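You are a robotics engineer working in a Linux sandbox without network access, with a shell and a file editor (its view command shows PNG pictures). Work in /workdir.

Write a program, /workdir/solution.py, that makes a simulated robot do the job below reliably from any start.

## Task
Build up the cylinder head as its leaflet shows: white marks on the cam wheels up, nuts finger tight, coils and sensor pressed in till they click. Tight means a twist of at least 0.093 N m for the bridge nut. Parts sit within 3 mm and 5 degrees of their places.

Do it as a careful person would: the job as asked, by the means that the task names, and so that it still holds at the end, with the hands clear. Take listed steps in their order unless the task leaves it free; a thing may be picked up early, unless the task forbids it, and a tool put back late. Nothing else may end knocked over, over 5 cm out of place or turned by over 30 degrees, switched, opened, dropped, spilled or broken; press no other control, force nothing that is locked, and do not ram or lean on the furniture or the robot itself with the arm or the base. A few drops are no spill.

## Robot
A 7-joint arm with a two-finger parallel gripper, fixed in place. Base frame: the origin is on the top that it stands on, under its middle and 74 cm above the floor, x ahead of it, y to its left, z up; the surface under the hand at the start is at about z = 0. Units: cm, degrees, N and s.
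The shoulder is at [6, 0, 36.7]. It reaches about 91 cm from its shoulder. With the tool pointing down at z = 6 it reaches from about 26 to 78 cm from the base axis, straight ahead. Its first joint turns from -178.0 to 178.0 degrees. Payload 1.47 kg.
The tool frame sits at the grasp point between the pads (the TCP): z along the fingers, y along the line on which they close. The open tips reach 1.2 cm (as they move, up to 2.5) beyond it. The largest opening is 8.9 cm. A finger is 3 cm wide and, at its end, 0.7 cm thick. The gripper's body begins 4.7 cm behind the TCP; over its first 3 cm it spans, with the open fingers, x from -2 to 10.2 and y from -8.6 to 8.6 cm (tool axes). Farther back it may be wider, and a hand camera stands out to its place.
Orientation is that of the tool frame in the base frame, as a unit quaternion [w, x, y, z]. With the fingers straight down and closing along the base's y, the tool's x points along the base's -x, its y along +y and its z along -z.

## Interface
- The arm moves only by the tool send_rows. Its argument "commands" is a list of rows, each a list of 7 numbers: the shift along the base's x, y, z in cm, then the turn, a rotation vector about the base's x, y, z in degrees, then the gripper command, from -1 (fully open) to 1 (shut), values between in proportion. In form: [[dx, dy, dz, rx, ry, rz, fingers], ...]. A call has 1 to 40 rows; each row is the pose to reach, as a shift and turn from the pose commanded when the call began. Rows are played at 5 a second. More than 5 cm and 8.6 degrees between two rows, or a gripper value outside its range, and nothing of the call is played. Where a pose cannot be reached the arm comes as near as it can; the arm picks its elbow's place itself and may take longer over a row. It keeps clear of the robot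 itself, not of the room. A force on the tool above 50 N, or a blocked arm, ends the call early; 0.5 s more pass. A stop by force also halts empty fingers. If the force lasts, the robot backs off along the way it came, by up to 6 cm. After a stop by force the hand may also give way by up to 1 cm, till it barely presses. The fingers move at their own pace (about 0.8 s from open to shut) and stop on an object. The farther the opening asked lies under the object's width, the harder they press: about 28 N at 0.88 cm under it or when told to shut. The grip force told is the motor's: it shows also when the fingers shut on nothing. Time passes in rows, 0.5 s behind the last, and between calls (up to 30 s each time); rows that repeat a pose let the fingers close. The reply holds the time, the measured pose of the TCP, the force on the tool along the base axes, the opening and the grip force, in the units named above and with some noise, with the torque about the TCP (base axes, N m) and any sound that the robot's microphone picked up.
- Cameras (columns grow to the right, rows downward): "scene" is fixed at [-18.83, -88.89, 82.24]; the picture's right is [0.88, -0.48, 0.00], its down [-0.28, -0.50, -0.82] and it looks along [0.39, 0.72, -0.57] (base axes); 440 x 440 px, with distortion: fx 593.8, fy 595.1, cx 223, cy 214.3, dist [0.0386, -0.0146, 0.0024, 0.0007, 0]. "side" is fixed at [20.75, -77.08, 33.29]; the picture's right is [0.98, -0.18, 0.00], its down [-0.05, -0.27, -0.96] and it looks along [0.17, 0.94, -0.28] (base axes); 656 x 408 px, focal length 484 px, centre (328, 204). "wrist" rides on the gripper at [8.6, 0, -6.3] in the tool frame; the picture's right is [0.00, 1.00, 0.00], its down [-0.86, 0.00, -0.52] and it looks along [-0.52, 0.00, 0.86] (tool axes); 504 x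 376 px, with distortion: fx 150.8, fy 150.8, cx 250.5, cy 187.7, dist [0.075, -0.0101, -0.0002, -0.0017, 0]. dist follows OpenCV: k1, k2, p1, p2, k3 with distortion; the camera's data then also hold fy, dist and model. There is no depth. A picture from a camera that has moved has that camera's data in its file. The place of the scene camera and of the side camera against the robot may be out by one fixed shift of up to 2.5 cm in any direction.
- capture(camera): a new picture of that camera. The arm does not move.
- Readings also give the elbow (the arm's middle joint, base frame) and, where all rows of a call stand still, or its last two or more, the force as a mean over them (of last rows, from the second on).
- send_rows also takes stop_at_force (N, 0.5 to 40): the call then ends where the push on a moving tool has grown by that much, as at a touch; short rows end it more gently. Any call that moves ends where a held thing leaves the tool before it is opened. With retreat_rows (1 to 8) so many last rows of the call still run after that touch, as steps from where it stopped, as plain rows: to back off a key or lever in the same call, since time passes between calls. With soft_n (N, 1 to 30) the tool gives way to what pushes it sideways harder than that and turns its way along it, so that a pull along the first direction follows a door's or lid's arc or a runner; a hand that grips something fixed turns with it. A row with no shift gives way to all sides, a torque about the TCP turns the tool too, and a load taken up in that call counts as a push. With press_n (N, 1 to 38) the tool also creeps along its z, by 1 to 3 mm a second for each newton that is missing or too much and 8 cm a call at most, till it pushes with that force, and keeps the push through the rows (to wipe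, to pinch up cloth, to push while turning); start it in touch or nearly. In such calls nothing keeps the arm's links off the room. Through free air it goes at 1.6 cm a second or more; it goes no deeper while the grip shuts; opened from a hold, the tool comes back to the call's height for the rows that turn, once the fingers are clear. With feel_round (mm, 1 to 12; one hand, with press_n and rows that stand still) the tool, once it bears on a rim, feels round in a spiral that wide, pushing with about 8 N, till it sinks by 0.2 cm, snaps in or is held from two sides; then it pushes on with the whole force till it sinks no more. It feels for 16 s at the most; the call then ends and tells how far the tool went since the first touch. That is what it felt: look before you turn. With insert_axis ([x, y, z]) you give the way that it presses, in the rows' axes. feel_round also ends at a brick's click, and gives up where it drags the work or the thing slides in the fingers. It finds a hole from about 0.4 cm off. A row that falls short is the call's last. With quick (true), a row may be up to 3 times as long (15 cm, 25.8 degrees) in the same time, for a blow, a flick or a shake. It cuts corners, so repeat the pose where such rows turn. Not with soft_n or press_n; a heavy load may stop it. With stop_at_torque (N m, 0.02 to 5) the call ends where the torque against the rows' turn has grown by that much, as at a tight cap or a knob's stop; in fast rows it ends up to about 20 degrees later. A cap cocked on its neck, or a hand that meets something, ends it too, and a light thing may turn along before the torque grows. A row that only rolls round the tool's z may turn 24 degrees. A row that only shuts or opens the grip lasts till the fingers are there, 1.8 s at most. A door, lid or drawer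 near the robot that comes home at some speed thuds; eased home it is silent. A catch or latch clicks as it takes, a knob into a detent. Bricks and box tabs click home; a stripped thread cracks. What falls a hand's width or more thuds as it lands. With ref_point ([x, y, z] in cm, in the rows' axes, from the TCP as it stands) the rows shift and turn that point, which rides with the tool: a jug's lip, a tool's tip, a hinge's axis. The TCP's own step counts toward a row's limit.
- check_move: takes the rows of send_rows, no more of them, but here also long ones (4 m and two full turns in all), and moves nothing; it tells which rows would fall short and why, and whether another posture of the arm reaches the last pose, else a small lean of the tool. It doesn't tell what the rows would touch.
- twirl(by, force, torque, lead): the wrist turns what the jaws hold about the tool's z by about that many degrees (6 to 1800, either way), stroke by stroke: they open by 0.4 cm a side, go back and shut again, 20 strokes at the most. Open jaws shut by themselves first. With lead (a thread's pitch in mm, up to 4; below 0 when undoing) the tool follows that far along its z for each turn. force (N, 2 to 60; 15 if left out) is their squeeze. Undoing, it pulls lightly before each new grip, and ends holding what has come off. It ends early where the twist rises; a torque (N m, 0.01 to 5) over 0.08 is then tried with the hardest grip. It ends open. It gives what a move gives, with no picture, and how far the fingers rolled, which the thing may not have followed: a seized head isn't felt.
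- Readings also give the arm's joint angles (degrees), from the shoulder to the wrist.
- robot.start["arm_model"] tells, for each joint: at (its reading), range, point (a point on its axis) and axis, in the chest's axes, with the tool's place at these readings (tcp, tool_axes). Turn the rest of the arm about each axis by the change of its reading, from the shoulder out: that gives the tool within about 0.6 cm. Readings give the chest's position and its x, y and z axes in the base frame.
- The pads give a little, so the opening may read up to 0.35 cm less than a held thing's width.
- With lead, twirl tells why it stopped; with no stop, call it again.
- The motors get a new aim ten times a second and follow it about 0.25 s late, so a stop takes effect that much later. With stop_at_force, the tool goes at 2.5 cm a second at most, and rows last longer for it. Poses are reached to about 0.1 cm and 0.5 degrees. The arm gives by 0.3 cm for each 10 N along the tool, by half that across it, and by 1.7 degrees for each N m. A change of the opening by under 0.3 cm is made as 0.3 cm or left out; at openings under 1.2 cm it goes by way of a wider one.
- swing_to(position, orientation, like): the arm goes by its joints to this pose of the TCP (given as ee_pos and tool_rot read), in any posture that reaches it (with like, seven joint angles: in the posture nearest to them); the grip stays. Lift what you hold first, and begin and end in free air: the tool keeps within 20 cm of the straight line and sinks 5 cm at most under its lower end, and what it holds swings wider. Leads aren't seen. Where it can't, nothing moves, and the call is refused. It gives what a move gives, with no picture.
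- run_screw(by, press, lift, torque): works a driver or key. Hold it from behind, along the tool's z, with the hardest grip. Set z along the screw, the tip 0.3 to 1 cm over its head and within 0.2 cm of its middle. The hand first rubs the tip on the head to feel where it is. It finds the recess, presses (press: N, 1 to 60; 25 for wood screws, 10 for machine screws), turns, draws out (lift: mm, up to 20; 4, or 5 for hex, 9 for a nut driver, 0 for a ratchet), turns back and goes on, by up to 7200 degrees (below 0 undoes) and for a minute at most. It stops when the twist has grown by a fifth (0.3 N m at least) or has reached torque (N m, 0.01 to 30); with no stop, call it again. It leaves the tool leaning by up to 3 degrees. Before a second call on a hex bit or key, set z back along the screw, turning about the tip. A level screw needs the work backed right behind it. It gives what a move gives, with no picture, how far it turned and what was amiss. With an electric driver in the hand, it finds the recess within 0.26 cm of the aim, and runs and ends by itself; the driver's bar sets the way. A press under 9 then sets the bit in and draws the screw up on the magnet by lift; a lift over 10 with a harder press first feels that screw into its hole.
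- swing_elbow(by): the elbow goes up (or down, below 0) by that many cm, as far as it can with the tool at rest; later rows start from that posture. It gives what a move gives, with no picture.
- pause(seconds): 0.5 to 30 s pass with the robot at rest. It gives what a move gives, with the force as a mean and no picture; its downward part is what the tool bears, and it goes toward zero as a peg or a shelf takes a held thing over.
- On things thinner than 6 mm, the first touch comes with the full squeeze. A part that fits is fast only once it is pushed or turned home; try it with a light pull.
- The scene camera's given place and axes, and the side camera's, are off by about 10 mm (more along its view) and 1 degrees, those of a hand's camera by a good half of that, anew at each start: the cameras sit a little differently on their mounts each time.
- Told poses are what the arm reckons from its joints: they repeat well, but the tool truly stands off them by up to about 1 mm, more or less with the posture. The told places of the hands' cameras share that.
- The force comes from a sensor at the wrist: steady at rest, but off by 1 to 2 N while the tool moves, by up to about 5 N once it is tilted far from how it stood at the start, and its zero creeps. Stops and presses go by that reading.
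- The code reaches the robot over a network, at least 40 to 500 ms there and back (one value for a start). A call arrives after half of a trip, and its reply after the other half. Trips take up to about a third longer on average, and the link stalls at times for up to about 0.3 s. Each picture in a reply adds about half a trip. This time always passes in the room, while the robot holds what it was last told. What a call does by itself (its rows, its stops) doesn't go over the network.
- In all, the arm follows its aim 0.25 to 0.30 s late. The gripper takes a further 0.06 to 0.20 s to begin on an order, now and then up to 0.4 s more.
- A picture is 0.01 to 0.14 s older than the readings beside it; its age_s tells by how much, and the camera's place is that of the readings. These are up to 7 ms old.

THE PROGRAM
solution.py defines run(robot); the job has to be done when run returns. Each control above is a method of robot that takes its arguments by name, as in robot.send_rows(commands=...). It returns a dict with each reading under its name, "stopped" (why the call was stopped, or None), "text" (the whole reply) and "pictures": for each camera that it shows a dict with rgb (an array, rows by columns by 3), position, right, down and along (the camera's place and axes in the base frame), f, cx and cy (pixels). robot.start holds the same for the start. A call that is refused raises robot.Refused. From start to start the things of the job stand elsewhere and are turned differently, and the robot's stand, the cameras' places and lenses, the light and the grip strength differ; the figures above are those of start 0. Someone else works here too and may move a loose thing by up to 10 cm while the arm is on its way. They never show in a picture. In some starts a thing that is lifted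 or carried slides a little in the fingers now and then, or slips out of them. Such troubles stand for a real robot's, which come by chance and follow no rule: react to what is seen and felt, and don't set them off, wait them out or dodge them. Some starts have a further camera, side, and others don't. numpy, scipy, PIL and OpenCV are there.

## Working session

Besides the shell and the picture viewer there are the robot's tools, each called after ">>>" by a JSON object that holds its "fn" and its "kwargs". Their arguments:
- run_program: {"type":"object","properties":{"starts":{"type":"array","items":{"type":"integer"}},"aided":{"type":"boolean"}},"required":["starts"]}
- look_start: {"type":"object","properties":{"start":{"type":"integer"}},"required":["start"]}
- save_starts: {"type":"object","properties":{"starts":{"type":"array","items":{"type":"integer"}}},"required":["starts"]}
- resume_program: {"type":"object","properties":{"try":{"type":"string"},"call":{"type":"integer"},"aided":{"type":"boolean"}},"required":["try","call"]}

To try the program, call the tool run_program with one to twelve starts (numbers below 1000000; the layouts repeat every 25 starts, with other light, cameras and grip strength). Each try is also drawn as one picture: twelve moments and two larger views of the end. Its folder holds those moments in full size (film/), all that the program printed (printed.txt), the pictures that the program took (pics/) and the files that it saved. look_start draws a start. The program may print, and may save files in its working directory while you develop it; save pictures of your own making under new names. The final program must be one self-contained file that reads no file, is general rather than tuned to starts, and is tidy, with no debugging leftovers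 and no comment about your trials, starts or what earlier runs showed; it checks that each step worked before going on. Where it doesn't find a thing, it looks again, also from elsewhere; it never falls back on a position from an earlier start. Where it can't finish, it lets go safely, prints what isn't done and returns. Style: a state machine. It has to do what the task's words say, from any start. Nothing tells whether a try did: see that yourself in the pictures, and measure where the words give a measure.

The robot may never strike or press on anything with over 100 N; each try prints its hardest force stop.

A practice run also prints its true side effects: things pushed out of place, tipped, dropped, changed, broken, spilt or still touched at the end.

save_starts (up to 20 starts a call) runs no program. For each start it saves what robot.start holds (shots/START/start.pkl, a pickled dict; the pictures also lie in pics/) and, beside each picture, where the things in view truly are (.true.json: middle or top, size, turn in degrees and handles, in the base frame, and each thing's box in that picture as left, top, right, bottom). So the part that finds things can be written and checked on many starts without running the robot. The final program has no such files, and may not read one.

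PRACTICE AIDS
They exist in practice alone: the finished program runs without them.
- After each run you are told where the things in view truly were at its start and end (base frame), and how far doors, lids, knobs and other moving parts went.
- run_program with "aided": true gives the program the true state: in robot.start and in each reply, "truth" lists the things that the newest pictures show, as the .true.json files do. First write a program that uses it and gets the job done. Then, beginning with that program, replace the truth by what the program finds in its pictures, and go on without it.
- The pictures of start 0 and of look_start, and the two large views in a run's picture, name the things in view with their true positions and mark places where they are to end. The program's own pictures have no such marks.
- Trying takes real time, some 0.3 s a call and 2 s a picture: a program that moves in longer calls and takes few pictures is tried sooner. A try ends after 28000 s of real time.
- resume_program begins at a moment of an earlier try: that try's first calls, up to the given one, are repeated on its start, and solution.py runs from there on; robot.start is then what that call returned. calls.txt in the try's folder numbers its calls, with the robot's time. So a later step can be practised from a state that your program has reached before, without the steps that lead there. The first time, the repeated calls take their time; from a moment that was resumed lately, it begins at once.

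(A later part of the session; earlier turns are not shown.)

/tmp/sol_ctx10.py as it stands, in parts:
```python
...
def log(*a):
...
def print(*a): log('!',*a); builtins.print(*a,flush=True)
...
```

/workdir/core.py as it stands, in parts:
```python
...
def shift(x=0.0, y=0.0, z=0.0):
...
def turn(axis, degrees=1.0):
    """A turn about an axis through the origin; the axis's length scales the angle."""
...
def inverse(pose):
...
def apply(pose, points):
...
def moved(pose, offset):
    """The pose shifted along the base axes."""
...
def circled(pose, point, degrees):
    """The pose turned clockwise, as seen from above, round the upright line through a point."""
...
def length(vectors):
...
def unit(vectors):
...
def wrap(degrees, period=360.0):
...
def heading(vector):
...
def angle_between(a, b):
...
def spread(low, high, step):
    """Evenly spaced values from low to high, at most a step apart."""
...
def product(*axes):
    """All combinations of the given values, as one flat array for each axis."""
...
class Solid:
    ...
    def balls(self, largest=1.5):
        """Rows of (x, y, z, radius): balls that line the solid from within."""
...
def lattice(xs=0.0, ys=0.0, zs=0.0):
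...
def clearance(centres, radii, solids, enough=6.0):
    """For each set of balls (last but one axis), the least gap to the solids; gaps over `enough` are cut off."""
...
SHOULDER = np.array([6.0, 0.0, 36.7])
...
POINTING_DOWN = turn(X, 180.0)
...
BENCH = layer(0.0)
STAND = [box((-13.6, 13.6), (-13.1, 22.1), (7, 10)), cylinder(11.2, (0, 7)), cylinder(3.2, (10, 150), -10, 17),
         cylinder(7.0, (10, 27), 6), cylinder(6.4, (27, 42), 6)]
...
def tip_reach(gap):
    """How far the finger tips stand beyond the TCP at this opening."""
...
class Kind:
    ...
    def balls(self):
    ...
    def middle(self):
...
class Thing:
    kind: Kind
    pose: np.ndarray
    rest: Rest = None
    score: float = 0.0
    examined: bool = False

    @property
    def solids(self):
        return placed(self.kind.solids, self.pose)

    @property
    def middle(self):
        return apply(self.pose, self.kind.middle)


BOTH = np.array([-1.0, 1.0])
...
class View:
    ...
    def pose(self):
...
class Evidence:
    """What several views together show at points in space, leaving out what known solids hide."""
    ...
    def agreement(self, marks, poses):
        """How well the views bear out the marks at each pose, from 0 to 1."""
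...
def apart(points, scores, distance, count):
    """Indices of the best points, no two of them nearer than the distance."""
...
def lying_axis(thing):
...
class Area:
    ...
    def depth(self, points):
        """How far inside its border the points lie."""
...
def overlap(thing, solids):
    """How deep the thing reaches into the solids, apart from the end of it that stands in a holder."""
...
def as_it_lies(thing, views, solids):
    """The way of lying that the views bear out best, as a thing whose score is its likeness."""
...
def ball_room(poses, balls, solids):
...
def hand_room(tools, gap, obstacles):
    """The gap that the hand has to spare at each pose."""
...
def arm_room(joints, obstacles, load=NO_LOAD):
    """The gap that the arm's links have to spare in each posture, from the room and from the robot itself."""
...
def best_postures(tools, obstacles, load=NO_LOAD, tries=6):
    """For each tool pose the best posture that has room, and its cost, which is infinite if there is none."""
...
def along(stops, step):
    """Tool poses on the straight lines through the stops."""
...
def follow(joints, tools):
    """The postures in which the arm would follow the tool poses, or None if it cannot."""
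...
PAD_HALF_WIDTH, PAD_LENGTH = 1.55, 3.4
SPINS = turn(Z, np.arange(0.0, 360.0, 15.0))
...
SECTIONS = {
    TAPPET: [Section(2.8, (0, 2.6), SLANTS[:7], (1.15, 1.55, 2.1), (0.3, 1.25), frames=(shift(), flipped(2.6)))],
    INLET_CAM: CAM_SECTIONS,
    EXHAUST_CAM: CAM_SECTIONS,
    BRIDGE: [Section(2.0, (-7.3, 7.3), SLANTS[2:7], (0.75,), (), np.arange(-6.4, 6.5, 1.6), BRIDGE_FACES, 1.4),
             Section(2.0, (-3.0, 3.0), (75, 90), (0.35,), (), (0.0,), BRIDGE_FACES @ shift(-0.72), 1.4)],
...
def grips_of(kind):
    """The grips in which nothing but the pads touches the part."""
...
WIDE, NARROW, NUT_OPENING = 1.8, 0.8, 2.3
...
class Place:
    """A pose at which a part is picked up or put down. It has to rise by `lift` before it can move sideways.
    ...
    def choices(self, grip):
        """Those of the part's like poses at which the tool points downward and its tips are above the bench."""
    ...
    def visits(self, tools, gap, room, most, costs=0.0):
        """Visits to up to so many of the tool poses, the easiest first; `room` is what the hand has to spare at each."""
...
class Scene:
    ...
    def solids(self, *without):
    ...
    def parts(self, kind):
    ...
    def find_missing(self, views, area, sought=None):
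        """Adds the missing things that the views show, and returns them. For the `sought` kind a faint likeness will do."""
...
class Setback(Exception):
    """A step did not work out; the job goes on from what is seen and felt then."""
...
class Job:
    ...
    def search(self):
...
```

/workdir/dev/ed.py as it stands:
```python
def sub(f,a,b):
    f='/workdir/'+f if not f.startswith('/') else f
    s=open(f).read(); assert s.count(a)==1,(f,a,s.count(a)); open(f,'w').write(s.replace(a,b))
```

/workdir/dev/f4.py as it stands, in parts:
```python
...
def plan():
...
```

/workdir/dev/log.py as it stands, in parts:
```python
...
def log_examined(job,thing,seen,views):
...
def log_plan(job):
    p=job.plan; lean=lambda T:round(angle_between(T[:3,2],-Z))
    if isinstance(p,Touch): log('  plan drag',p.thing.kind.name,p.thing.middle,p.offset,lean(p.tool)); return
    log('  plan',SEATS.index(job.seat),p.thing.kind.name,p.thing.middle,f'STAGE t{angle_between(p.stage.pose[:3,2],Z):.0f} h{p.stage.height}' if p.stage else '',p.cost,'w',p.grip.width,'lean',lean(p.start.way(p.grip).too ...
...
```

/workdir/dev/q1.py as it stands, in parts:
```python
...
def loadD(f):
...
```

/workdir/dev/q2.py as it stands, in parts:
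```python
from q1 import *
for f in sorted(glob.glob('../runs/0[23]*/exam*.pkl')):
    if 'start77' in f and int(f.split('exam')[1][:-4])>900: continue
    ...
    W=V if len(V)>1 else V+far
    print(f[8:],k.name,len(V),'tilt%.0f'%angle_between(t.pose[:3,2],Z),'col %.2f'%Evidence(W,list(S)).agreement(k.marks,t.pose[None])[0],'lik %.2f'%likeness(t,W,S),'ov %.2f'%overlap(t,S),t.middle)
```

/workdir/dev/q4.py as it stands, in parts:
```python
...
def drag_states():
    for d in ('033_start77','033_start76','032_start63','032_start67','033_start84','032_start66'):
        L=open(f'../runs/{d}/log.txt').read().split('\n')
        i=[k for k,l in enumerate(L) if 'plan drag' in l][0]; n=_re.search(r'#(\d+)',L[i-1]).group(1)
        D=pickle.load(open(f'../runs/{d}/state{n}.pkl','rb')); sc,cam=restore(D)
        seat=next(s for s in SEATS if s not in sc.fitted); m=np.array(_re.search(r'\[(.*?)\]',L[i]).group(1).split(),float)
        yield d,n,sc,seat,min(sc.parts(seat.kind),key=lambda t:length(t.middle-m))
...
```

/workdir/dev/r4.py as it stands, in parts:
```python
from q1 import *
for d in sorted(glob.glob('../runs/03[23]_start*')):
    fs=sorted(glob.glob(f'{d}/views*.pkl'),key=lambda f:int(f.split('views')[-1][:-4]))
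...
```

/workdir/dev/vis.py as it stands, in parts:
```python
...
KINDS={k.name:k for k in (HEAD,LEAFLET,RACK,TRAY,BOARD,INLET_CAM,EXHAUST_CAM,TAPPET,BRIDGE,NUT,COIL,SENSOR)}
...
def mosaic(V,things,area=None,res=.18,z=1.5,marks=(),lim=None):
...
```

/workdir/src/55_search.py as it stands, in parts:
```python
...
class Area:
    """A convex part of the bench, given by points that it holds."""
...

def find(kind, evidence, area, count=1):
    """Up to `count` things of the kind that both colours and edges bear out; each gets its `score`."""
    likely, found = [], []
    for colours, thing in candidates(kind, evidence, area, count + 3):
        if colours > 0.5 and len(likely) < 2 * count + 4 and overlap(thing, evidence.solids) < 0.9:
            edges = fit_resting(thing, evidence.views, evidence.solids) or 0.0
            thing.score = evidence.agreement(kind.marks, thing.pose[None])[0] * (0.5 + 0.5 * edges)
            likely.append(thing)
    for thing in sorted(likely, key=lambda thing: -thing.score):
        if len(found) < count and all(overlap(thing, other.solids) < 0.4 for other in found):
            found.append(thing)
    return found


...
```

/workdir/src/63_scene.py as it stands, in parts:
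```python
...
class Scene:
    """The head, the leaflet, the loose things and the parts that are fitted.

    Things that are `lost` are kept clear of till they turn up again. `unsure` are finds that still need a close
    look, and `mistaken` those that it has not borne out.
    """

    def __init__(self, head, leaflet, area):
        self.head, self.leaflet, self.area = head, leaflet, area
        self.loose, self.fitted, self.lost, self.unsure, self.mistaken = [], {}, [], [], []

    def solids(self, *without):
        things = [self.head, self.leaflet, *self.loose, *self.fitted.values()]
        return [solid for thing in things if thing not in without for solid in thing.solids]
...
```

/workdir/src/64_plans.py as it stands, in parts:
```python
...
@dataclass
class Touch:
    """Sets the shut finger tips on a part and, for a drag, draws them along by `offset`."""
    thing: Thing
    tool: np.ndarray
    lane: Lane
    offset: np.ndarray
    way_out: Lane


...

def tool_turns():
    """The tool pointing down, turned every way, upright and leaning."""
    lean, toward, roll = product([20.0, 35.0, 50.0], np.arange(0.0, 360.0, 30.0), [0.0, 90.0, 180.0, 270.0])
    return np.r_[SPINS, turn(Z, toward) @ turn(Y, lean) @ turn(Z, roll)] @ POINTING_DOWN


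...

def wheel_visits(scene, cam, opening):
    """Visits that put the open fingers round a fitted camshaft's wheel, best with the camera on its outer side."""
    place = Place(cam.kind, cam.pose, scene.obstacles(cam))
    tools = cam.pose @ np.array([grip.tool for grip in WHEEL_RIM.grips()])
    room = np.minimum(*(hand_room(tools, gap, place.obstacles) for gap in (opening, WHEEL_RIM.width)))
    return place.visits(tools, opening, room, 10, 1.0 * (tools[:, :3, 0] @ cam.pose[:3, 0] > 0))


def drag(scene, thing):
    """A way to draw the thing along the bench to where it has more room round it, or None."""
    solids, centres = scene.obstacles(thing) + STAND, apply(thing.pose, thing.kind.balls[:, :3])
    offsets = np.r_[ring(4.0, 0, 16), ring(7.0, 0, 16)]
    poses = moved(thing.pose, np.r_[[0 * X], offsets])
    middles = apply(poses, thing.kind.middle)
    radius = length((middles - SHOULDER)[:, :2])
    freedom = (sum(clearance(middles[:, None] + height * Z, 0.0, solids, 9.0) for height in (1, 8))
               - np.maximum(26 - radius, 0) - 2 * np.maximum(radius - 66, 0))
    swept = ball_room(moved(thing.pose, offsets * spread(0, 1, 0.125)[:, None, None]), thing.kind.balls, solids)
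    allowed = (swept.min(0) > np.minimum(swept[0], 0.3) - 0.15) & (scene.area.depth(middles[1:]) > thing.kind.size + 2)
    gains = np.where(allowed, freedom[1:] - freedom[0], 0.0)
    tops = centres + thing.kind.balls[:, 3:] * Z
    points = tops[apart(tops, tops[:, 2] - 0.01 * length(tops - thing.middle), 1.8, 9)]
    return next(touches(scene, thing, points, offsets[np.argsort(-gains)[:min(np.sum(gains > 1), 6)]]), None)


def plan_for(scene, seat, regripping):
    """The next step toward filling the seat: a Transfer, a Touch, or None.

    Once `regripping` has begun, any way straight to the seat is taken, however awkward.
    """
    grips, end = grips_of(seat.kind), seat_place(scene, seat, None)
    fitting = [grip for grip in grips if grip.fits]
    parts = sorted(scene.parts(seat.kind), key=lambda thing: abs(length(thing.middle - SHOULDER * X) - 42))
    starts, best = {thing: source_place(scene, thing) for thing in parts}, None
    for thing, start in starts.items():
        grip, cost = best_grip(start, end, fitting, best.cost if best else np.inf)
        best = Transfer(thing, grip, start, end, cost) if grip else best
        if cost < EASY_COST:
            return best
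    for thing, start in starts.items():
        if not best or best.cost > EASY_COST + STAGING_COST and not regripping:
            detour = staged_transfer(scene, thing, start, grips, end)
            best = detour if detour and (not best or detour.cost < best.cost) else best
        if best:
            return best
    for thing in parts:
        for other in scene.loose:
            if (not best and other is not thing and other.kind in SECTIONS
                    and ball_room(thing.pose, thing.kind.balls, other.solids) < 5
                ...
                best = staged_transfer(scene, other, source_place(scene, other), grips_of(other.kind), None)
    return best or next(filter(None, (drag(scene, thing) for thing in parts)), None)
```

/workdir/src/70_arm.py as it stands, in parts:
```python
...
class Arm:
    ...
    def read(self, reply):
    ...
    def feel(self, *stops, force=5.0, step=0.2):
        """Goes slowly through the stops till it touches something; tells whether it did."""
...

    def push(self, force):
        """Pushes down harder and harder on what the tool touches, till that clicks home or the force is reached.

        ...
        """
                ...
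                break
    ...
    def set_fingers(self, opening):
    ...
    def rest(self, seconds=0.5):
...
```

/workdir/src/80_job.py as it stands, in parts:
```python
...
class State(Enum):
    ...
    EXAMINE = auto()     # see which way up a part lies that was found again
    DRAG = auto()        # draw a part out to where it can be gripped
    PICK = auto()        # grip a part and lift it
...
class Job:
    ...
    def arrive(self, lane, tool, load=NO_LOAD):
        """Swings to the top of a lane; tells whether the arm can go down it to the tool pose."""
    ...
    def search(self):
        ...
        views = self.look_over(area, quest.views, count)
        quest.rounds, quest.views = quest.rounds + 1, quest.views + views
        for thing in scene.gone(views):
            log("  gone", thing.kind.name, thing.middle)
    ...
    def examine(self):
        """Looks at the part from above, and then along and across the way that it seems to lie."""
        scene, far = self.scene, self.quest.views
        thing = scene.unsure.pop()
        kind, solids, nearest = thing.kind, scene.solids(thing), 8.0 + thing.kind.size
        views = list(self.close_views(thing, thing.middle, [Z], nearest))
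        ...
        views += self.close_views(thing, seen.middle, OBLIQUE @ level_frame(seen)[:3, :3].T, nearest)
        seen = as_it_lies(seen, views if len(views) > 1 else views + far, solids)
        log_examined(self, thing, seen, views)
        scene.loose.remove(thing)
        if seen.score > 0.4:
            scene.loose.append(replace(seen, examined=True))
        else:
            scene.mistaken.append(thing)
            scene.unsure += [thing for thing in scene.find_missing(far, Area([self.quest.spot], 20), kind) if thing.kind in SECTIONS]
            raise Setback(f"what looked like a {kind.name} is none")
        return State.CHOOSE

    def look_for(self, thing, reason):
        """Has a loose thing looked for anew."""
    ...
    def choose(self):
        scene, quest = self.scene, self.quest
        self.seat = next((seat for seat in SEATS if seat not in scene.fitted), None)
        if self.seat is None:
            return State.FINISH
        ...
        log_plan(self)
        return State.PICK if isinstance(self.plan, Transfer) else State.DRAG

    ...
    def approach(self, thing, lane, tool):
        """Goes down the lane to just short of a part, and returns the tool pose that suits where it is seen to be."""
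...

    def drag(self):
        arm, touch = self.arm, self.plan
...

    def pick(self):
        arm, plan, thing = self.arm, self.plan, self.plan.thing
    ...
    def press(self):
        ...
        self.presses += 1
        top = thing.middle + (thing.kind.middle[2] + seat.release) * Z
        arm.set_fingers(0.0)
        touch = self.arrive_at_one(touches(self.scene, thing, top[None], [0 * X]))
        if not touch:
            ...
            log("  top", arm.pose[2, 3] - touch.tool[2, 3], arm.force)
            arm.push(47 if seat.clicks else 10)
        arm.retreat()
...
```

```bash
cd /workdir/dev && cat q2.py; cat > r5.py <<'E'
from q1 import *
import re as _re
for d in sorted(glob.glob('../runs/03[23]_start*')):
    L=[l for l in open(d+'/log.txt') if 'examined' in l]
    for f,l in zip(sorted(glob.glob(d+'/exam*.pkl'),key=lambda f:int(f.split('exam')[-1][:-4])),L):
        D,sc,V,far=loadD(f); k=KINDS[D['kind']]; t=Thing(k,D['seen'],k.rests[0]); sc.leaflet.pose=sc.leaflet.pose@shift(.3,.4)
        me=min(sc.parts(k),key=lambda x:length(x.middle-t.middle)); S=STAND+sc.solids(me)
        m=_re.search(r'score (\S+).*?(T\[.*)?$',l.strip())
        print(f[8:].replace('_start','/').replace('.pkl',''),k.name[:6],len(V),'tilt%3.0f'%angle_between(t.pose[:3,2],Z),'like',m.group(1),'col %.2f'%Evidence(V or far,S).agreement(k.marks,t.pose[None])[0],'ov %.2f'%overlap(t,S),(m.group(2) or '')[:22])
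E
OMP_NUM_THREADS=1 python3 r5.py
```

```text
from q1 import *
for f in sorted(glob.glob('../runs/0[23]*/exam*.pkl')):
    if 'start77' in f and int(f.split('exam')[1][:-4])>900: continue
    try: D,sc,V,far=loadD(f)
    except Exception as e: continue
    k=KINDS[D['kind']]; t=Thing(k,D['seen'],Rest(np.eye(4)))
    me=min(sc.parts(k),key=lambda o:length(o.pose[:3,3]-D['pose'][:3,3]),default=None); S=STAND+sc.solids(me)
    W=V if len(V)>1 else V+far
    print(f[8:],k.name,len(V),'tilt%.0f'%angle_between(t.pose[:3,2],Z),'col %.2f'%Evidence(W,list(S)).agreement(k.marks,t.pose[None])[0],'lik %.2f'%likeness(t,W,S),'ov %.2f'%overlap(t,S),t.middle)
032/60/exam548 tappet 5 tilt  0 like 0.78 col 1.00 ov -0.00 T[0.05 -0.08 0.00]t0
032/61/exam637 tappet 5 tilt 90 like 0.54 col 0.71 ov -0.00 T[0.09 -0.05 -0.00]t90
032/61/exam723 tappet 5 tilt  0 like 0.76 col 0.95 ov -0.00 T[-0.05 -0.02 0.00]t0
032/62/exam687 tappet 5 tilt 90 like 0.44 col 0.71 ov -0.00 T[-0.06 0.04 -0.00]t90
032/62/exam2283 coil 5 tilt 87 like 0.54 col 1.00 ov -0.00 
032/63/exam648 tappet 4 tilt  0 like 0.77 col 1.00 ov -0.00 T[0.05 -0.03 0.00]t0
032/63/exam1057 bridge 2 tilt  0 like 0.85 col 0.99 ov -0.00 T[0.05 -0.03 0.02]t0
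032/63/exam1123 bridge 4 tilt  0 like 0.85 col 0.98 ov -0.00 T[0.02 0.03 0.03]t0
032/65/exam438 tappet 5 tilt  0 like 0.85 col 0.95 ov -0.00 T[-0.07 0.06 0.00]t0
032/66/exam674 inlet  5 tilt 10 like 0.77 col 0.78 ov -0.00 T[-0.17 0.19 -0.09]t10
032/66/exam2107 sensor 4 tilt 90 like 0.56 col 0.90 ov -0.00 
032/67/exam981 bridge 5 tilt  0 like 0.92 col 0.97 ov -0.00 T[-0.00 -0.05 0.03]t0
032/67/exam1214 nut 5 tilt  0 like 0.70 col 0.95 ov -0.00 T[-0.04 0.00 0.02]t0
032/67/exam2057 coil 3 tilt 87 like 0.74 col 0.94 ov -0.00 
033/76/exam720 bridge 4 tilt  0 like 0.94 col 0.98 ov -0.00 T[-0.05 0.06 0.03]t0
033/76/exam1801 coil 5 tilt  0 like 0.69 col 0.57 ov -0.00 
033/77/exam195 tappet 4 tilt  0 like 0.75 col 0.88 ov -0.00 T[0.04 -0.02 0.00]t0
033/77/exam829 bridge 2 tilt  0 like 0.96 col 0.95 ov -0.00 T[-0.12 -0.03 0.03]t0
033/77/exam883 bridge 2 tilt  0 like 0.96 col 0.95 ov -0.00 T[-0.10 -0.04 0.03]t0
033/77/exam951 bridge 2 tilt  0 like 0.96 col 0.92 ov -0.00 T[-0.11 -0.02 0.03]t0
033/77/exam1005 bridge 2 tilt  0 like 0.96 col 0.95 ov -0.00 T[-0.11 -0.04 0.03]t0
033/77/exam1059 bridge 2 tilt  0 like 0.96 col 0.94 ov -0.00 T[-0.11 -0.04 0.03]t0
033/77/exam1113 bridge 2 tilt  0 like 0.96 col 0.95 ov -0.00 T[-0.11 -0.01 0.03]t0
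033/77/exam1181 bridge 2 tilt  0 like 0.96 col 0.93 ov -0.00 T[-0.11 -0.04 0.03]t0
033/77/exam1235 bridge 2 tilt  0 like 0.96 col 0.90 ov -0.00 T[-0.11 -0.04 0.03]t0
033/77/exam1289 bridge 2 tilt  0 like 0.96 col 0.93 ov -0.00 T[-0.14 -0.03 0.03]t0
033/77/exam1343 bridge 2 tilt  0 like 0.96 col 0.92 ov -0.00 T[-0.12 -0.02 0.03]t0
033/77/exam1411 bridge 2 tilt  0 like 0.96 col 0.94 ov -0.00 T[-0.11 -0.01 0.03]t0
033/77/exam1465 bridge 2 tilt  0 like 0.96 col 0.95 ov -0.00 T[-0.12 -0.03 0.03]t0
033/77/exam1519 bridge 2 tilt  0 like 0.96 col 0.94 ov -0.00 T[-0.11 -0.04 0.03]t0
033/77/exam1587 bridge 2 tilt  0 like 0.96 col 0.95 ov -0.00 T[-0.11 -0.02 0.03]t0
033/77/exam1641 bridge 2 tilt  0 like 0.96 col 0.94 ov -0.00 T[-0.11 -0.05 0.03]t0
033/77/exam1695 bridge 2 tilt  0 like 0.96 col 0.93 ov -0.00 T[-0.14 -0.04 0.03]t0
033/80/exam743 bridge 5 tilt180 like 0.14 col 0.38 ov -0.00 T[-8.25 5.33 0.03]t180
033/80/exam798 bridge 3 tilt175 like 0.72 col 0.47 ov 1.59 T[-33.8 17.44 -0.33]t1
033/80/exam930 bridge 4 tilt  4 like 0.74 col 0.51 ov 1.59 T[-19.11 -5.16 9.24]t0
033/80/exam997 bridge 4 tilt175 like 0.80 col 0.46 ov 1.57 T[-19.11 -4.60 9.27]t0
033/80/exam1062 bridge 3 tilt176 like 0.76 col 0.45 ov 1.63 T[-19.62 9.38 9.11]t0
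033/80/exam1104 bridge 3 tilt171 like 0.71 col 0.47 ov 1.75 T[-19.85 21.3 9.59]t0
033/80/exam1152 bridge 0 tilt171 like 0.61 col 0.45 ov 1.62 T[-19.08 -5.51 9.22]t0
033/80/exam1219 bridge 3 tilt176 like 0.80 col 0.47 ov 1.73 T[-19.42 -5.62 10.15]t
033/81/exam140 tappet 3 tilt  0 like 0.80 col 0.96 ov -0.00 T[0.02 0.04 0.00]t0
033/81/exam577 tappet 5 tilt  0 like 0.79 col 0.99 ov -0.00 T[-0.06 -0.05 0.00]t0
033/81/exam1068 bridge 5 tilt  0 like 0.85 col 0.97 ov -0.00 T[-0.05 0.12 0.03]t0
033/81/exam2054 coil 4 tilt 87 like 0.54 col 0.93 ov -0.00 
033/82/exam218 tappet 4 tilt178 like 0.64 col 0.55 ov -0.00 T[-0.02 -0.04 -0.15]t1
033/82/exam598 tappet 5 tilt 90 like 0.42 col 0.64 ov -0.00 T[-0.17 -0.10 -0.00]t9
033/82/exam1114 nut 5 tilt  0 like 0.62 col 0.79 ov -0.00 T[0.06 -0.16 0.02]t0
033/82/exam1324 nut 5 tilt  0 like 0.63 col 0.75 ov -0.00 T[38.9 -47.2 0.02]t0
033/82/exam1743 nut 4 tilt 97 like 0.62 col 0.60 ov -0.00 T[2.44 -13.18 11.66]t0
033/82/exam2020 nut 5 tilt  0 like 0.65 col 0.75 ov -0.00 T[13.96 -18.86 11.72]t
033/83/exam1651 coil 5 tilt  0 like 0.62 col 0.60 ov -0.00 
033/83/exam1790 coil 5 tilt  0 like 0.60 col 0.70 ov -0.00 
033/84/exam543 tappet 5 tilt 90 like 0.49 col 0.70 ov -0.00 T[-0.05 0.11 0.00]t90
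033/84/exam641 tappet 5 tilt 90 like 0.49 col 0.70 ov -0.00 T[0.00 0.05 -0.00]t90
033/84/exam1030 bridge 5 tilt  0 like 0.89 col 0.98 ov -0.00 T[0.03 -0.00 0.03]t0
033/84/exam1112 bridge 5 tilt  0 like 0.87 col 0.98 ov -0.00 T[-0.02 0.02 0.03]t0
033/84/exam2469 sensor 2 tilt 90 like 0.57 col 0.94 ov -0.00 
033/84/exam2520 sensor 2 tilt 90 like 0.59 col 0.94 ov -0.00 
033/85/exam378 tappet 5 tilt  0 like 0.85 col 1.00 ov -0.00 T[-0.03 0.03 0.00]t0
```

```bash
cd /workdir/dev && cat > e.py <<'E'
from ed import sub
sub('src/55_search.py','''            thing.score = evidence.agreement(kind.marks, thing.pose[None])[0] * (0.5 + 0.5 * edges)
            likely.append(thing)
''','''            thing.score = evidence.agreement(kind.marks, thing.pose[None])[0] * (0.5 + 0.5 * edges)
            likely += [thing] * has_room(thing, evidence.solids)
''')
sub('src/55_search.py','''len(likely) < 2 * count + 4 and overlap(thing, evidence.solids) < 0.9:''','''len(likely) < 2 * count + 4 and has_room(thing, evidence.solids):''')
sub('src/55_search.py','''def find(kind, evidence''','''def has_room(thing, solids):
    return bool(overlap(thing, solids) < 0.9)


def find(kind, evidence''')
sub('src/80_job.py','''        quest.rounds, quest.views = quest.rounds + 1, quest.views + views
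''','''        quest.rounds, quest.views = quest.rounds + 1, quest.views[-count:] + views
''')
sub('src/80_job.py','''        scene, far = self.scene, self.quest.views
        thing = scene.unsure.pop()
''','''        scene, quest = self.scene, self.quest
        thing, far = scene.unsure.pop(), quest.views
''')
sub('src/80_job.py','''        seen = as_it_lies(seen, views if len(views) > 1 else views + far, solids)
        log_examined(self, thing, seen, views)
        scene.loose.remove(thing)
        if seen.score > 0.4:
            scene.loose.append(replace(seen, examined=True))
        else:
            scene.mistaken.append(thing)
            scene.unsure += [thing for thing in scene.find_missing(far, Area([self.quest.spot], 20), kind) if thing.kind in SECTIONS]
            raise Setback(f"what looked like a {kind.name} is none")
        return State.CHOOSE
''','''        views += far * (len(views) < 2)
        seen = as_it_lies(seen, views, solids)
        log_examined(self, thing, seen, views)
        scene.loose.remove(thing)
        colours = Evidence(views, STAND + solids).agreement(kind.marks, seen.pose[None])[0]
        if seen.score * colours > 0.2 and has_room(seen, STAND + solids):
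            scene.loose.append(replace(seen, examined=True))
            return State.CHOOSE
        scene.mistaken.append(thing)
        scene.unsure += [thing for thing in scene.find_missing(far, Area([quest.spot], 20), kind) if thing.kind in SECTIONS]
        if not scene.unsure:
            quest.views, quest.rounds = [], 0
        raise Setback(f"no {kind.name} is where one seemed to be")
''')
E
python3 e.py; cd ..; ./build.sh dev/log.py; cd dev; OMP_NUM_THREADS=1 python3 q4.py; cat > r6.py <<'E'
from q1 import *
from q4 import drag_states
ims=[]
for d,n,sc,seat,t in drag_states():
    fs=sorted(glob.glob(f'../runs/{d}/views*.pkl'),key=lambda f:int(f.split('views')[-1][:-4]))
    D,sc0,V,_=loadD(fs[0]); m=t.middle
    ims.append(mosaic(V,[t,*sc.fitted.values(),*sc.loose],None,.1,lim=(m[:2]-22,m[:2]+22),marks=[m])[:440,:440])
cv2.imwrite('/workdir/v/q1.png',np.vstack([np.hstack(ims[:3]),np.hstack(ims[3:])])[...,::-1])
E
OMP_NUM_THREADS=1 python3 r6.py
```

```text
2825 solution.py
033_start77 775 bridge [17.85 11.9   1.07] 34 now {'ch': 86, 'hand': 0, 'post': 0, 'empty': 0, 'loaded': 0} best hand -2.18 head [34.03  5.67] -45
033_start77 775 bridge [17.85 11.9   1.07] 34 no cams {'ch': 86, 'hand': 0, 'post': 0, 'empty': 0, 'loaded': 0} best hand -1.05 head [34.03  5.67] -45
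033_start76 654 bridge [ 7.99 25.58  1.07] 176 now {'ch': 86, 'hand': 2, 'post': 2, 'empty': 2, 'loaded': 0} best hand 0.18 head [31.8  5.7] -91
033_start76 654 bridge [ 7.99 25.58  1.07] 176 no cams {'ch': 86, 'hand': 6, 'post': 6, 'empty': 6, 'loaded': 2} best hand 0.22 head [31.8  5.7] -91
032_start63 1007 bridge [16.22 12.09  1.07] -64 now {'ch': 86, 'hand': 0, 'post': 0, 'empty': 0, 'loaded': 0} best hand -1.52 head [28.01 -9.99] -90
032_start63 1007 bridge [16.22 12.09  1.07] -64 no cams {'ch': 86, 'hand': 0, 'post': 0, 'empty': 0, 'loaded': 0} best hand -1.42 head [28.01 -9.99] -90
032_start67 905 bridge [15.75 25.31  1.07] -4 now {'ch': 86, 'hand': 0, 'post': 0, 'empty': 0, 'loaded': 0} best hand -0.72 head [28.03 10.05] -90
032_start67 905 bridge [15.75 25.31  1.07] -4 no cams {'ch': 86, 'hand': 0, 'post': 0, 'empty': 0, 'loaded': 0} best hand -0.14 head [28.03 10.05] -90
033_start84 2418 sensor [18.56 12.74  1.3 ] -43 now {'ch': 120, 'hand': 0, 'post': 0, 'empty': 0, 'loaded': 0} best hand -0.28 head [27.99 25.02] -90
033_start84 2418 sensor [18.56 12.74  1.3 ] -43 no cams {'ch': 120, 'hand': 0, 'post': 0, 'empty': 0, 'loaded': 0} best hand -0.27 head [27.99 25.02] -90
032_start66 601 inlet camshaft [31.28 51.72  2.3 ] -85 now {'ch': 38, 'hand': 0, 'post': 0, 'empty': 0, 'loaded': 0} best hand -0.03 head [30.94 17.4 ] 176
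032_start66 601 inlet camshaft [31.28 51.72  2.3 ] -85 no cams {'ch': 38, 'hand': 0, 'post': 0, 'empty': 0, 'loaded': 0} best hand -0.03 head [30.94 17.4 ] 176
```

View /workdir/v/q1.png

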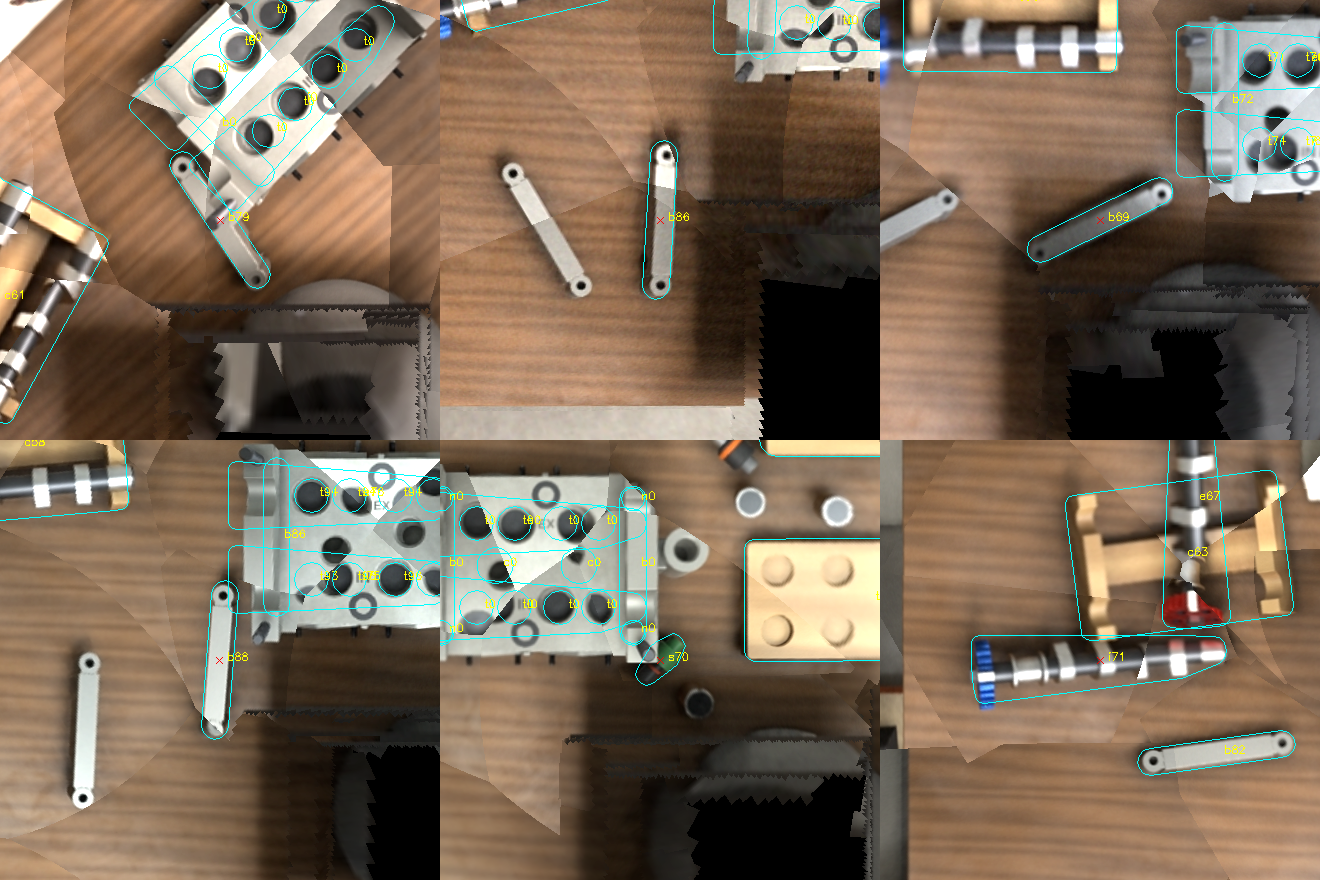

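```bash
cd /workdir/dev && cp ../src/64_plans.py /tmp/64_old.py && cp ../src/80_job.py /tmp/80_old.py && cat > e.py <<'E'
from ed import sub
import re
f='/workdir/src/64_plans.py'; s=open(f).read()
a=s.index('def tool_turns():'); b=s.index('def wheel_visits')
s=s[:a]+'''def tool_turns(leans=(20.0, 35.0, 50.0)):
    """The tool pointing down, turned every way, upright and leaning."""
    lean, toward, roll = product(leans, np.arange(0.0, 360.0, 30.0), [0.0, 90.0, 180.0, 270.0])
    return np.r_[SPINS, turn(Z, toward) @ turn(Y, lean) @ turn(Z, roll)] @ POINTING_DOWN


def touches(scene, thing, points, stroke, turns):
    """Visits that bring the shut tips to one of the points by a thing, with room for a stroke from there.

    The first points are the better ones.
    """
    place = Place(thing.kind, thing.pose, scene.obstacles(thing))
    corners = apply(turns, lattice(BOTH * PAD_HALF_WIDTH, BOTH * 0.7, tip_reach(0.0)))
    lowest = corners[..., 2:] < corners[..., 2:].min(1, keepdims=True) + 0.01
    tools = moved(turns, points[:, None] - (corners * lowest).sum(1) / lowest.sum(1)).reshape(-1, 4, 4)
    costs, room = np.repeat(0.1 * np.arange(len(points)), len(turns)), np.full(len(tools), 1.0)
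    for share in spread(0, 1, 1.5 / length(stroke)):
        free = room > 0
        room[free] = np.minimum(room[free], hand_room(moved(tools[free], share * stroke), 0.0, place.obstacles) - 0.15)
    room[room > 0] *= hand_room(tools[room > 0], 0.0, place.own + [BENCH]) > 0.1
    for visit in place.visits(tools, 0.0, room, 12, costs):
        track = follow(visit.joints, along([visit.tool, moved(visit.tool, stroke)], 2.0))
        if track is not None and arm_room(track, place.obstacles + [BENCH]).min() > 0:
            yield visit


'''+s[b:]
a=s.index('def drag(scene, thing):'); b=s.index('def plan_for')
s=s[:a]+'''def pushed(thing, contacts, offsets):
    """The poses that a thing goes through, sliding and turning, while a point of it is pushed along the bench."""
    track, steps = [np.tile(thing.pose, (len(contacts), 1, 1))], offsets / 8
    for done in range(8):
        points = contacts + done * steps
        levers = np.cross(Z, points - apply(track[-1], thing.kind.middle))
        angles = np.sum(levers * steps, -1) / (length(levers) ** 2 + (0.55 * thing.kind.size) ** 2)
        track.append(moved(circled(track[-1], points, -np.degrees(angles)), steps))
    return np.array(track)


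def ease_of_gripping(thing, poses, obstacles):
    """For poses that a thing could be slid to: how much room its grips would have, and how well the arm reaches there."""
    place, grips = Place(thing.kind, thing.pose, []), grips_of(thing.kind)
    tools = inverse(thing.pose) @ np.concatenate([place.choices(grip) @ grip.tool for grip in grips])
    tools = np.random.default_rng(0).permutation(tools)[:40]
    room = hand_room(poses[:, None] @ tools, grips[0].width + NARROW, obstacles).clip(-4, 2)
    radius = length((apply(poses, thing.kind.middle) - SHOULDER)[:, :2])
    return room.max(1) + room.mean(1) - np.maximum(26 - radius, 0) / 5 - np.maximum(radius - 66, 0) / 2


def push_for(scene, thing):
    """A way, not tried before, to push the thing to where it is easier to grip; None if there is none."""
    obstacles, centres, radii = scene.obstacles(thing), apply(thing.pose, thing.kind.balls[:, :3]), thing.kind.balls[:, 3]
    ball, angle, distance = product(apart(centres, length(centres - thing.middle), 2.5, 8), np.arange(0.0, 360, 22.5), [3.0, 6.0])
    ways = turn(Z, angle)[:, :3, 0]
    contacts, offsets = centres[ball] - radii[ball, None] * ways, distance[:, None] * ways
    track = pushed(thing, contacts, offsets)
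    swept = ball_room(track, thing.kind.balls, obstacles + STAND)
    allowed = np.flatnonzero((clearance((contacts - ways)[:, None], 0.0, thing.solids) > 0.7)
                             & (swept.min(0) > np.minimum(swept[0], 0.3) - 0.3)
                             & (scene.area.depth(apply(track[-1], thing.kind.middle)) > thing.kind.size + 2))
    ease = ease_of_gripping(thing, np.r_[[thing.pose], track[-1, allowed]], obstacles)
    for k in allowed[np.argsort(-ease[1:])[:np.sum(ease > ease[0] + 0.2)]]:
        if all(length(contacts[k] - push.contact) > 1.0 or angle_between(ways[k], push.stroke) > 30 for push in scene.pushes):
            rise, back = product(radii[ball[k]] * np.array([-0.65, 0, 0.5]), [0.6, 1.2, 2.0])
            points, stroke = contacts[k] + np.outer(rise, Z) - np.outer(back, ways[k]), offsets[k] + ways[k]
            for visit in touches(scene, thing, points, stroke, tool_turns((20.0, 35.0, 50.0, 65.0, 75.0))):
                return Push(thing, contacts[k], visit, stroke)
    return None


'''+s[b:]
s=s.replace('''class Touch:
    """Sets the shut finger tips on a part and, for a drag, draws them along by `offset`."""
    thing: Thing
    tool: np.ndarray
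    lane: Lane
    offset: np.ndarray
    way_out: Lane
''','''class Push:
    """Sets the shut finger tips behind a point of a part and moves them on by `stroke`."""
    thing: Thing
    contact: np.ndarray
    visit: Visit
    stroke: np.ndarray
''').replace('a Transfer, a Touch, or None','a Transfer, a Push, or None').replace('(drag(scene, thing) for thing in parts)','(push_for(scene, thing) for thing in parts if not thing.rest.enclosed)')
open(f,'w').write(s)
sub('src/63_scene.py','''    look, and `mistaken` those that it has not borne out.
''','''    look, and `mistaken` those that it has not borne out. `pushes` are those made so far.
''')
sub('src/63_scene.py','''self.unsure, self.mistaken = [], {}, [], [], []''','''self.unsure, self.mistaken, self.pushes = [], {}, [], [], [], []''')
sub('src/80_job.py','''    DRAG = auto()        # draw a part out to where it can be gripped''','''    PUSH = auto()        # push a part out to where it can be gripped''')
sub('src/80_job.py','else State.DRAG','else State.PUSH')
f='/workdir/src/80_job.py'; s=open(f).read()
a=s.index('    def drag(self):'); b=s.index('    def pick(self):')
s=s[:a]+'''    def push(self):
        arm, push, visit = self.arm, self.plan, self.plan.visit
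        self.scene.pushes.append(push)
        arm.set_fingers(0.0)
        if not self.arrive(visit.lane, visit.tool):
            raise Setback(f"the {push.thing.kind.name} is out of reach")
        tool = self.approach(push.thing, visit.lane, visit.tool)
        arm.trail.append(arm.pose)
        if not arm.feel(tool, force=4, step=0.25):
            arm.trail.append(tool)
            arm.feel(moved(tool, push.stroke), force=9, step=0.25)
        log("  pushed", arm.pose[:3, 3] - tool[:3, 3], arm.force, arm.stopped)
        self.look_for(push.thing, "was pushed out, to be gripped")

'''+s[b:]
open(f,'w').write(s)
sub('src/80_job.py','''        top = thing.middle + (thing.kind.middle[2] + seat.release) * Z
''','''        top = thing.middle + (thing.kind.middle[2] + seat.release + 0.4) * Z
''')
sub('src/80_job.py','touches(self.scene, thing, top[None], [0 * X])','touches(self.scene, thing, top[None], -0.6 * Z, tool_turns())')
sub('src/80_job.py','arm.push(47 if','arm.press(47 if')
sub('src/70_arm.py','def push(self, force):','def press(self, force):')
sub('dev/log.py',"if isinstance(p,Touch): log('  plan drag',p.thing.kind.name,p.thing.middle,p.offset,lean(p.tool)); return","if isinstance(p,Push): log('  plan push',p.thing.kind.name,p.thing.middle,p.contact,p.stroke,lean(p.visit.tool),p.visit.tool[2,3]); return")
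E
python3 e.py; cd ..; ./build.sh dev/log.py; cd dev; cat > r7.py <<'E'
from vis import *
from q4 import drag_states
def solve(sc,seat,t,verbose=True,most=6):
    out=[]
    for step in range(most):
        t0=time.time(); p=plan_for(sc,seat,False); dt=time.time()-t0
        if not isinstance(p,Push):
            out.append(('OK' if p else 'NONE')+(' stage' if p and p.stage else '')+' %.0fs'%dt); return p is not None,out
        sc.pushes.append(p); d=unit(p.stroke); h0=heading(lying_axis(p.thing))
        p.thing.pose=pushed(p.thing,p.contact[None],(p.stroke-d)[None])[-1,0]
        out.append(f'push c{p.contact} s{p.stroke[:2]} lean{angle_between(p.visit.tool[:3,2],-Z):.0f} -> {p.thing.middle[:2]} turn{wrap(heading(lying_axis(p.thing))-h0):.0f} {dt:.0f}s')
    return False,out
if __name__=='__main__':
  for d,n,sc,seat,t in drag_states():
    sc.loose=[x for x in sc.loose if x.kind is not t.kind or x is t]
    ok,out=solve(sc,seat,t); print(d,t.kind.name,ok); print('   '+'\n   '.join(out))
E
OMP_NUM_THREADS=1 python3 r7.py
```

```text
2845 solution.py
033_start77 bridge False
   NONE 29s
033_start76 bridge True
   push c[ 8.65 24.56  0.98] s[0. 7.] lean35 -> [ 7.78 31.41] turn13 5s
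   OK 0s
032_start63 bridge True
   push c[15.6  11.13  1.17] s[6.47 2.68] lean50 -> [21.53 14.5 ] turn13 6s
   OK 0s
032_start67 bridge True
   push c[16.4  24.28  1.17] s[0. 7.] lean35 -> [15.53 31.13] turn13 6s
   OK 0s
033_start84 sensor False
   NONE 9s
032_start66 inlet camshaft True
   push c[27.92 62.83  3.46] s[-1.53  3.7 ] lean20 -> [30.32 54.55] turn1 3s
   OK 0s
```

```bash
cd /workdir/dev && cat > r8.py <<'E'
from vis import *
from q4 import drag_states
for d,n,scene,seat,thing in drag_states():
    if d not in ('033_start77','033_start84'): continue
    obstacles, centres, radii = scene.obstacles(thing), apply(thing.pose, thing.kind.balls[:, :3]), thing.kind.balls[:, 3]
    ball, angle, distance = product(apart(centres, length(centres - thing.middle), 2.5, 8), np.arange(0.0, 360, 22.5), [3.0, 6.0])
    ways = turn(Z, angle)[:, :3, 0]
    contacts, offsets = centres[ball] - radii[ball, None] * ways, distance[:, None] * ways
    track = pushed(thing, contacts, offsets)
    swept = ball_room(track, thing.kind.balls, obstacles + STAND)
    c1=(clearance((contacts - ways)[:, None], 0.0, thing.solids) > 0.7); c2=(swept.min(0) > np.minimum(swept[0], 0.3) - 0.3)
    allowed=np.flatnonzero(c1&c2); ease = ease_of_gripping(thing, np.r_[[thing.pose], track[-1, allowed]], obstacles)
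    print(d,len(ball),c1.sum(),c2.sum(),len(allowed),'ease0 %.2f'%ease[0],'swept0 %.2f'%swept[0,0],[(x.kind.name,x.middle) for x in scene.loose if length(x.middle-thing.middle)<18])
    turns=tool_turns((20.0, 35.0, 50.0, 65.0, 75.0))
    corners = apply(turns, lattice(BOTH * PAD_HALF_WIDTH, BOTH * 0.7, tip_reach(0.0)))
    lowest = corners[..., 2:] < corners[..., 2:].min(1, keepdims=True) + 0.01
    for j in np.argsort(-ease[1:])[:32]:
        k=allowed[j]
        rise, back = product(radii[ball[k]] * np.array([-0.65, 0, 0.5]), [0.6, 1.2, 2.0])
        points, stroke = contacts[k] + np.outer(rise, Z) - np.outer(back, ways[k]), offsets[k] + ways[k]
        tools = moved(turns, points[:, None] - (corners * lowest).sum(1) / lowest.sum(1)).reshape(-1, 4, 4)
        tools=tools[hand_room(tools,0.,thing.solids+[BENCH])>.1]
        r0=hand_room(tools,0.,obstacles); r=r0.copy(); m=r>-.5
        for s in (.25,.5,.75,1): r[m]=np.minimum(r[m],hand_room(moved(tools[m],s*stroke),0.,obstacles))
        g=tools[r>.15]; c=best_postures(g[:100],obstacles+[BENCH])[1] if len(g) else np.zeros(0)
        print('  ',contacts[k],angle[k],distance[k],'ease %.2f'%ease[1+j],len(tools),'start %.2f all %.2f'%(r0.max(initial=-9),r.max(initial=-9)),len(g),np.isfinite(c).sum())
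E
OMP_NUM_THREADS=1 python3 r8.py
```

```text
033_start77 160 72 96 48 ease0 -6.71 swept0 2.56 [('bridge', array([17.85, 11.9 ,  1.07]))]
   [23.74 14.66  1.12] 112.5 6.0 ease -2.62 409 start -1.88 all -1.88 0 0
   [18.77 11.36  1.17] 112.5 6.0 ease -2.93 177 start -2.06 all -2.06 0 0
   [23.34 14.58  1.12] 90.0 6.0 ease -3.47 178 start -1.40 all -1.40 0 0
   [20.93 12.82  1.17] 112.5 6.0 ease -4.06 295 start -1.58 all -1.58 0 0
   [19.08 11.58  1.17] 135.0 6.0 ease -4.30 247 start -1.09 all -1.09 0 0
   [24.07 14.88  1.12] 135.0 6.0 ease -4.92 470 start -1.24 all -1.24 0 0
   [11.4   7.8   1.12] 22.5 6.0 ease -4.97 0 start -9.00 all -9.00 0 0
   [11.63  7.47  1.12] 45.0 6.0 ease -5.11 0 start -9.00 all -9.00 0 0
   [20.93 12.82  1.17] 112.5 3.0 ease -5.26 295 start -1.58 all -1.58 0 0
   [11.32  8.19  1.12] 0.0 6.0 ease -5.33 0 start -9.00 all -9.00 0 0
   [11.4   8.59  1.12] 337.5 6.0 ease -5.50 0 start -9.00 all -9.00 0 0
   [15.52  9.17  0.98] 112.5 6.0 ease -5.53 64 start -1.70 all -1.70 0 0
   [21.25 13.04  1.17] 135.0 3.0 ease -5.61 324 start -1.67 all -1.67 0 0
   [21.25 13.04  1.17] 135.0 6.0 ease -5.69 324 start -1.67 all -1.67 0 0
   [23.34 14.58  1.12] 90.0 3.0 ease -5.84 178 start -1.40 all -1.40 0 0
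   [11.96  7.24  1.12] 67.5 3.0 ease -5.92 0 start -9.00 all -9.00 0 0
   [11.4   7.8   1.12] 22.5 3.0 ease -5.93 0 start -9.00 all -9.00 0 0
   [11.32  8.19  1.12] 0.0 3.0 ease -5.96 0 start -9.00 all -9.00 0 0
   [11.63  7.47  1.12] 45.0 3.0 ease -5.99 0 start -9.00 all -9.00 0 0
   [12.75  7.24  1.12] 112.5 6.0 ease -6.02 24 start -2.03 all -2.03 0 0
   [11.63  8.92  1.12] 315.0 6.0 ease -6.09 0 start -9.00 all -9.00 0 0
   [18.77 11.36  1.17] 112.5 3.0 ease -6.10 177 start -2.06 all -2.06 0 0
   [12.35  7.16  1.12] 90.0 3.0 ease -6.16 5 start -2.01 all -2.01 0 0
   [11.4   8.59  1.12] 337.5 3.0 ease -6.22 0 start -9.00 all -9.00 0 0
   [12.75  7.24  1.12] 112.5 3.0 ease -6.33 24 start -2.03 all -2.03 0 0
   [13.08  7.47  1.12] 135.0 3.0 ease -6.38 43 start -1.55 all -1.55 0 0
   [19.08 11.58  1.17] 135.0 3.0 ease -6.41 247 start -1.09 all -1.09 0 0
   [14.45 10.77  0.98] 315.0 3.0 ease -6.44 3 start -2.34 all -2.34 0 0
   [15.84  9.38  0.98] 135.0 3.0 ease -6.49 91 start -1.47 all -1.47 0 0
   [11.96  9.15  1.12] 292.5 6.0 ease -6.50 0 start -9.00 all -9.00 0 0
   [11.63  8.92  1.12] 315.0 3.0 ease -6.59 0 start -9.00 all -9.00 0 0
   [15.52  9.17  0.98] 112.5 3.0 ease -6.60 64 start -1.70 all -1.70 0 0
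033_start84 64 30 49 19 ease0 -4.89 swept0 0.75 [('sensor', array([18.56, 12.74,  1.3 ]))]
   [16.4  14.38  1.3 ] 337.5 6.0 ease -1.48 33 start -1.98 all -1.98 0 0
   [16.57 14.64  1.3 ] 315.0 6.0 ease -2.33 65 start -1.72 all -1.72 0 0
   [16.4  14.38  1.3 ] 337.5 3.0 ease -3.05 33 start -1.98 all -1.98 0 0
   [16.57 14.64  1.3 ] 315.0 3.0 ease -3.19 65 start -1.72 all -1.72 0 0
   [16.83 14.81  1.3 ] 292.5 6.0 ease -3.74 116 start -1.70 all -1.70 0 0
   [16.83 14.81  1.3 ] 292.5 3.0 ease -4.09 116 start -1.70 all -1.70 0 0
   [16.83 13.33  1.3 ] 67.5 3.0 ease -4.95 70 start 0.03 all -0.59 0 0
   [20.54 10.89  1.3 ] 157.5 3.0 ease -5.02 349 start 2.20 all 0.67 9 9
   [20.41 10.69  1.3 ] 135.0 3.0 ease -5.14 374 start 1.85 all 0.63 10 10
   [17.88 14.38  1.3 ] 202.5 3.0 ease -5.40 163 start -1.07 all -1.07 0 0
   [17.44 14.81  1.3 ] 247.5 3.0 ease -5.49 240 start -0.54 all -0.54 0 0
   [17.7  14.64  1.3 ] 225.0 3.0 ease -5.70 255 start -1.26 all -1.26 0 0
   [20.22 10.56  1.3 ] 112.5 6.0 ease -5.85 355 start 2.16 all -0.60 0 0
   [20.22 10.56  1.3 ] 112.5 3.0 ease -6.01 355 start 2.16 all 0.12 0 0
   [20.41 10.69  1.3 ] 135.0 6.0 ease -6.14 374 start 1.85 all 0.48 2 2
   [20.54 10.89  1.3 ] 157.5 6.0 ease -6.25 349 start 2.20 all -0.16 0 0
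   [17.44 14.81  1.3 ] 247.5 6.0 ease -7.15 240 start -0.54 all -0.54 0 0
   [17.88 14.38  1.3 ] 202.5 6.0 ease -7.57 163 start -1.07 all -1.07 0 0
   [17.7  14.64  1.3 ] 225.0 6.0 ease -7.87 255 start -1.26 all -1.26 0 0
```

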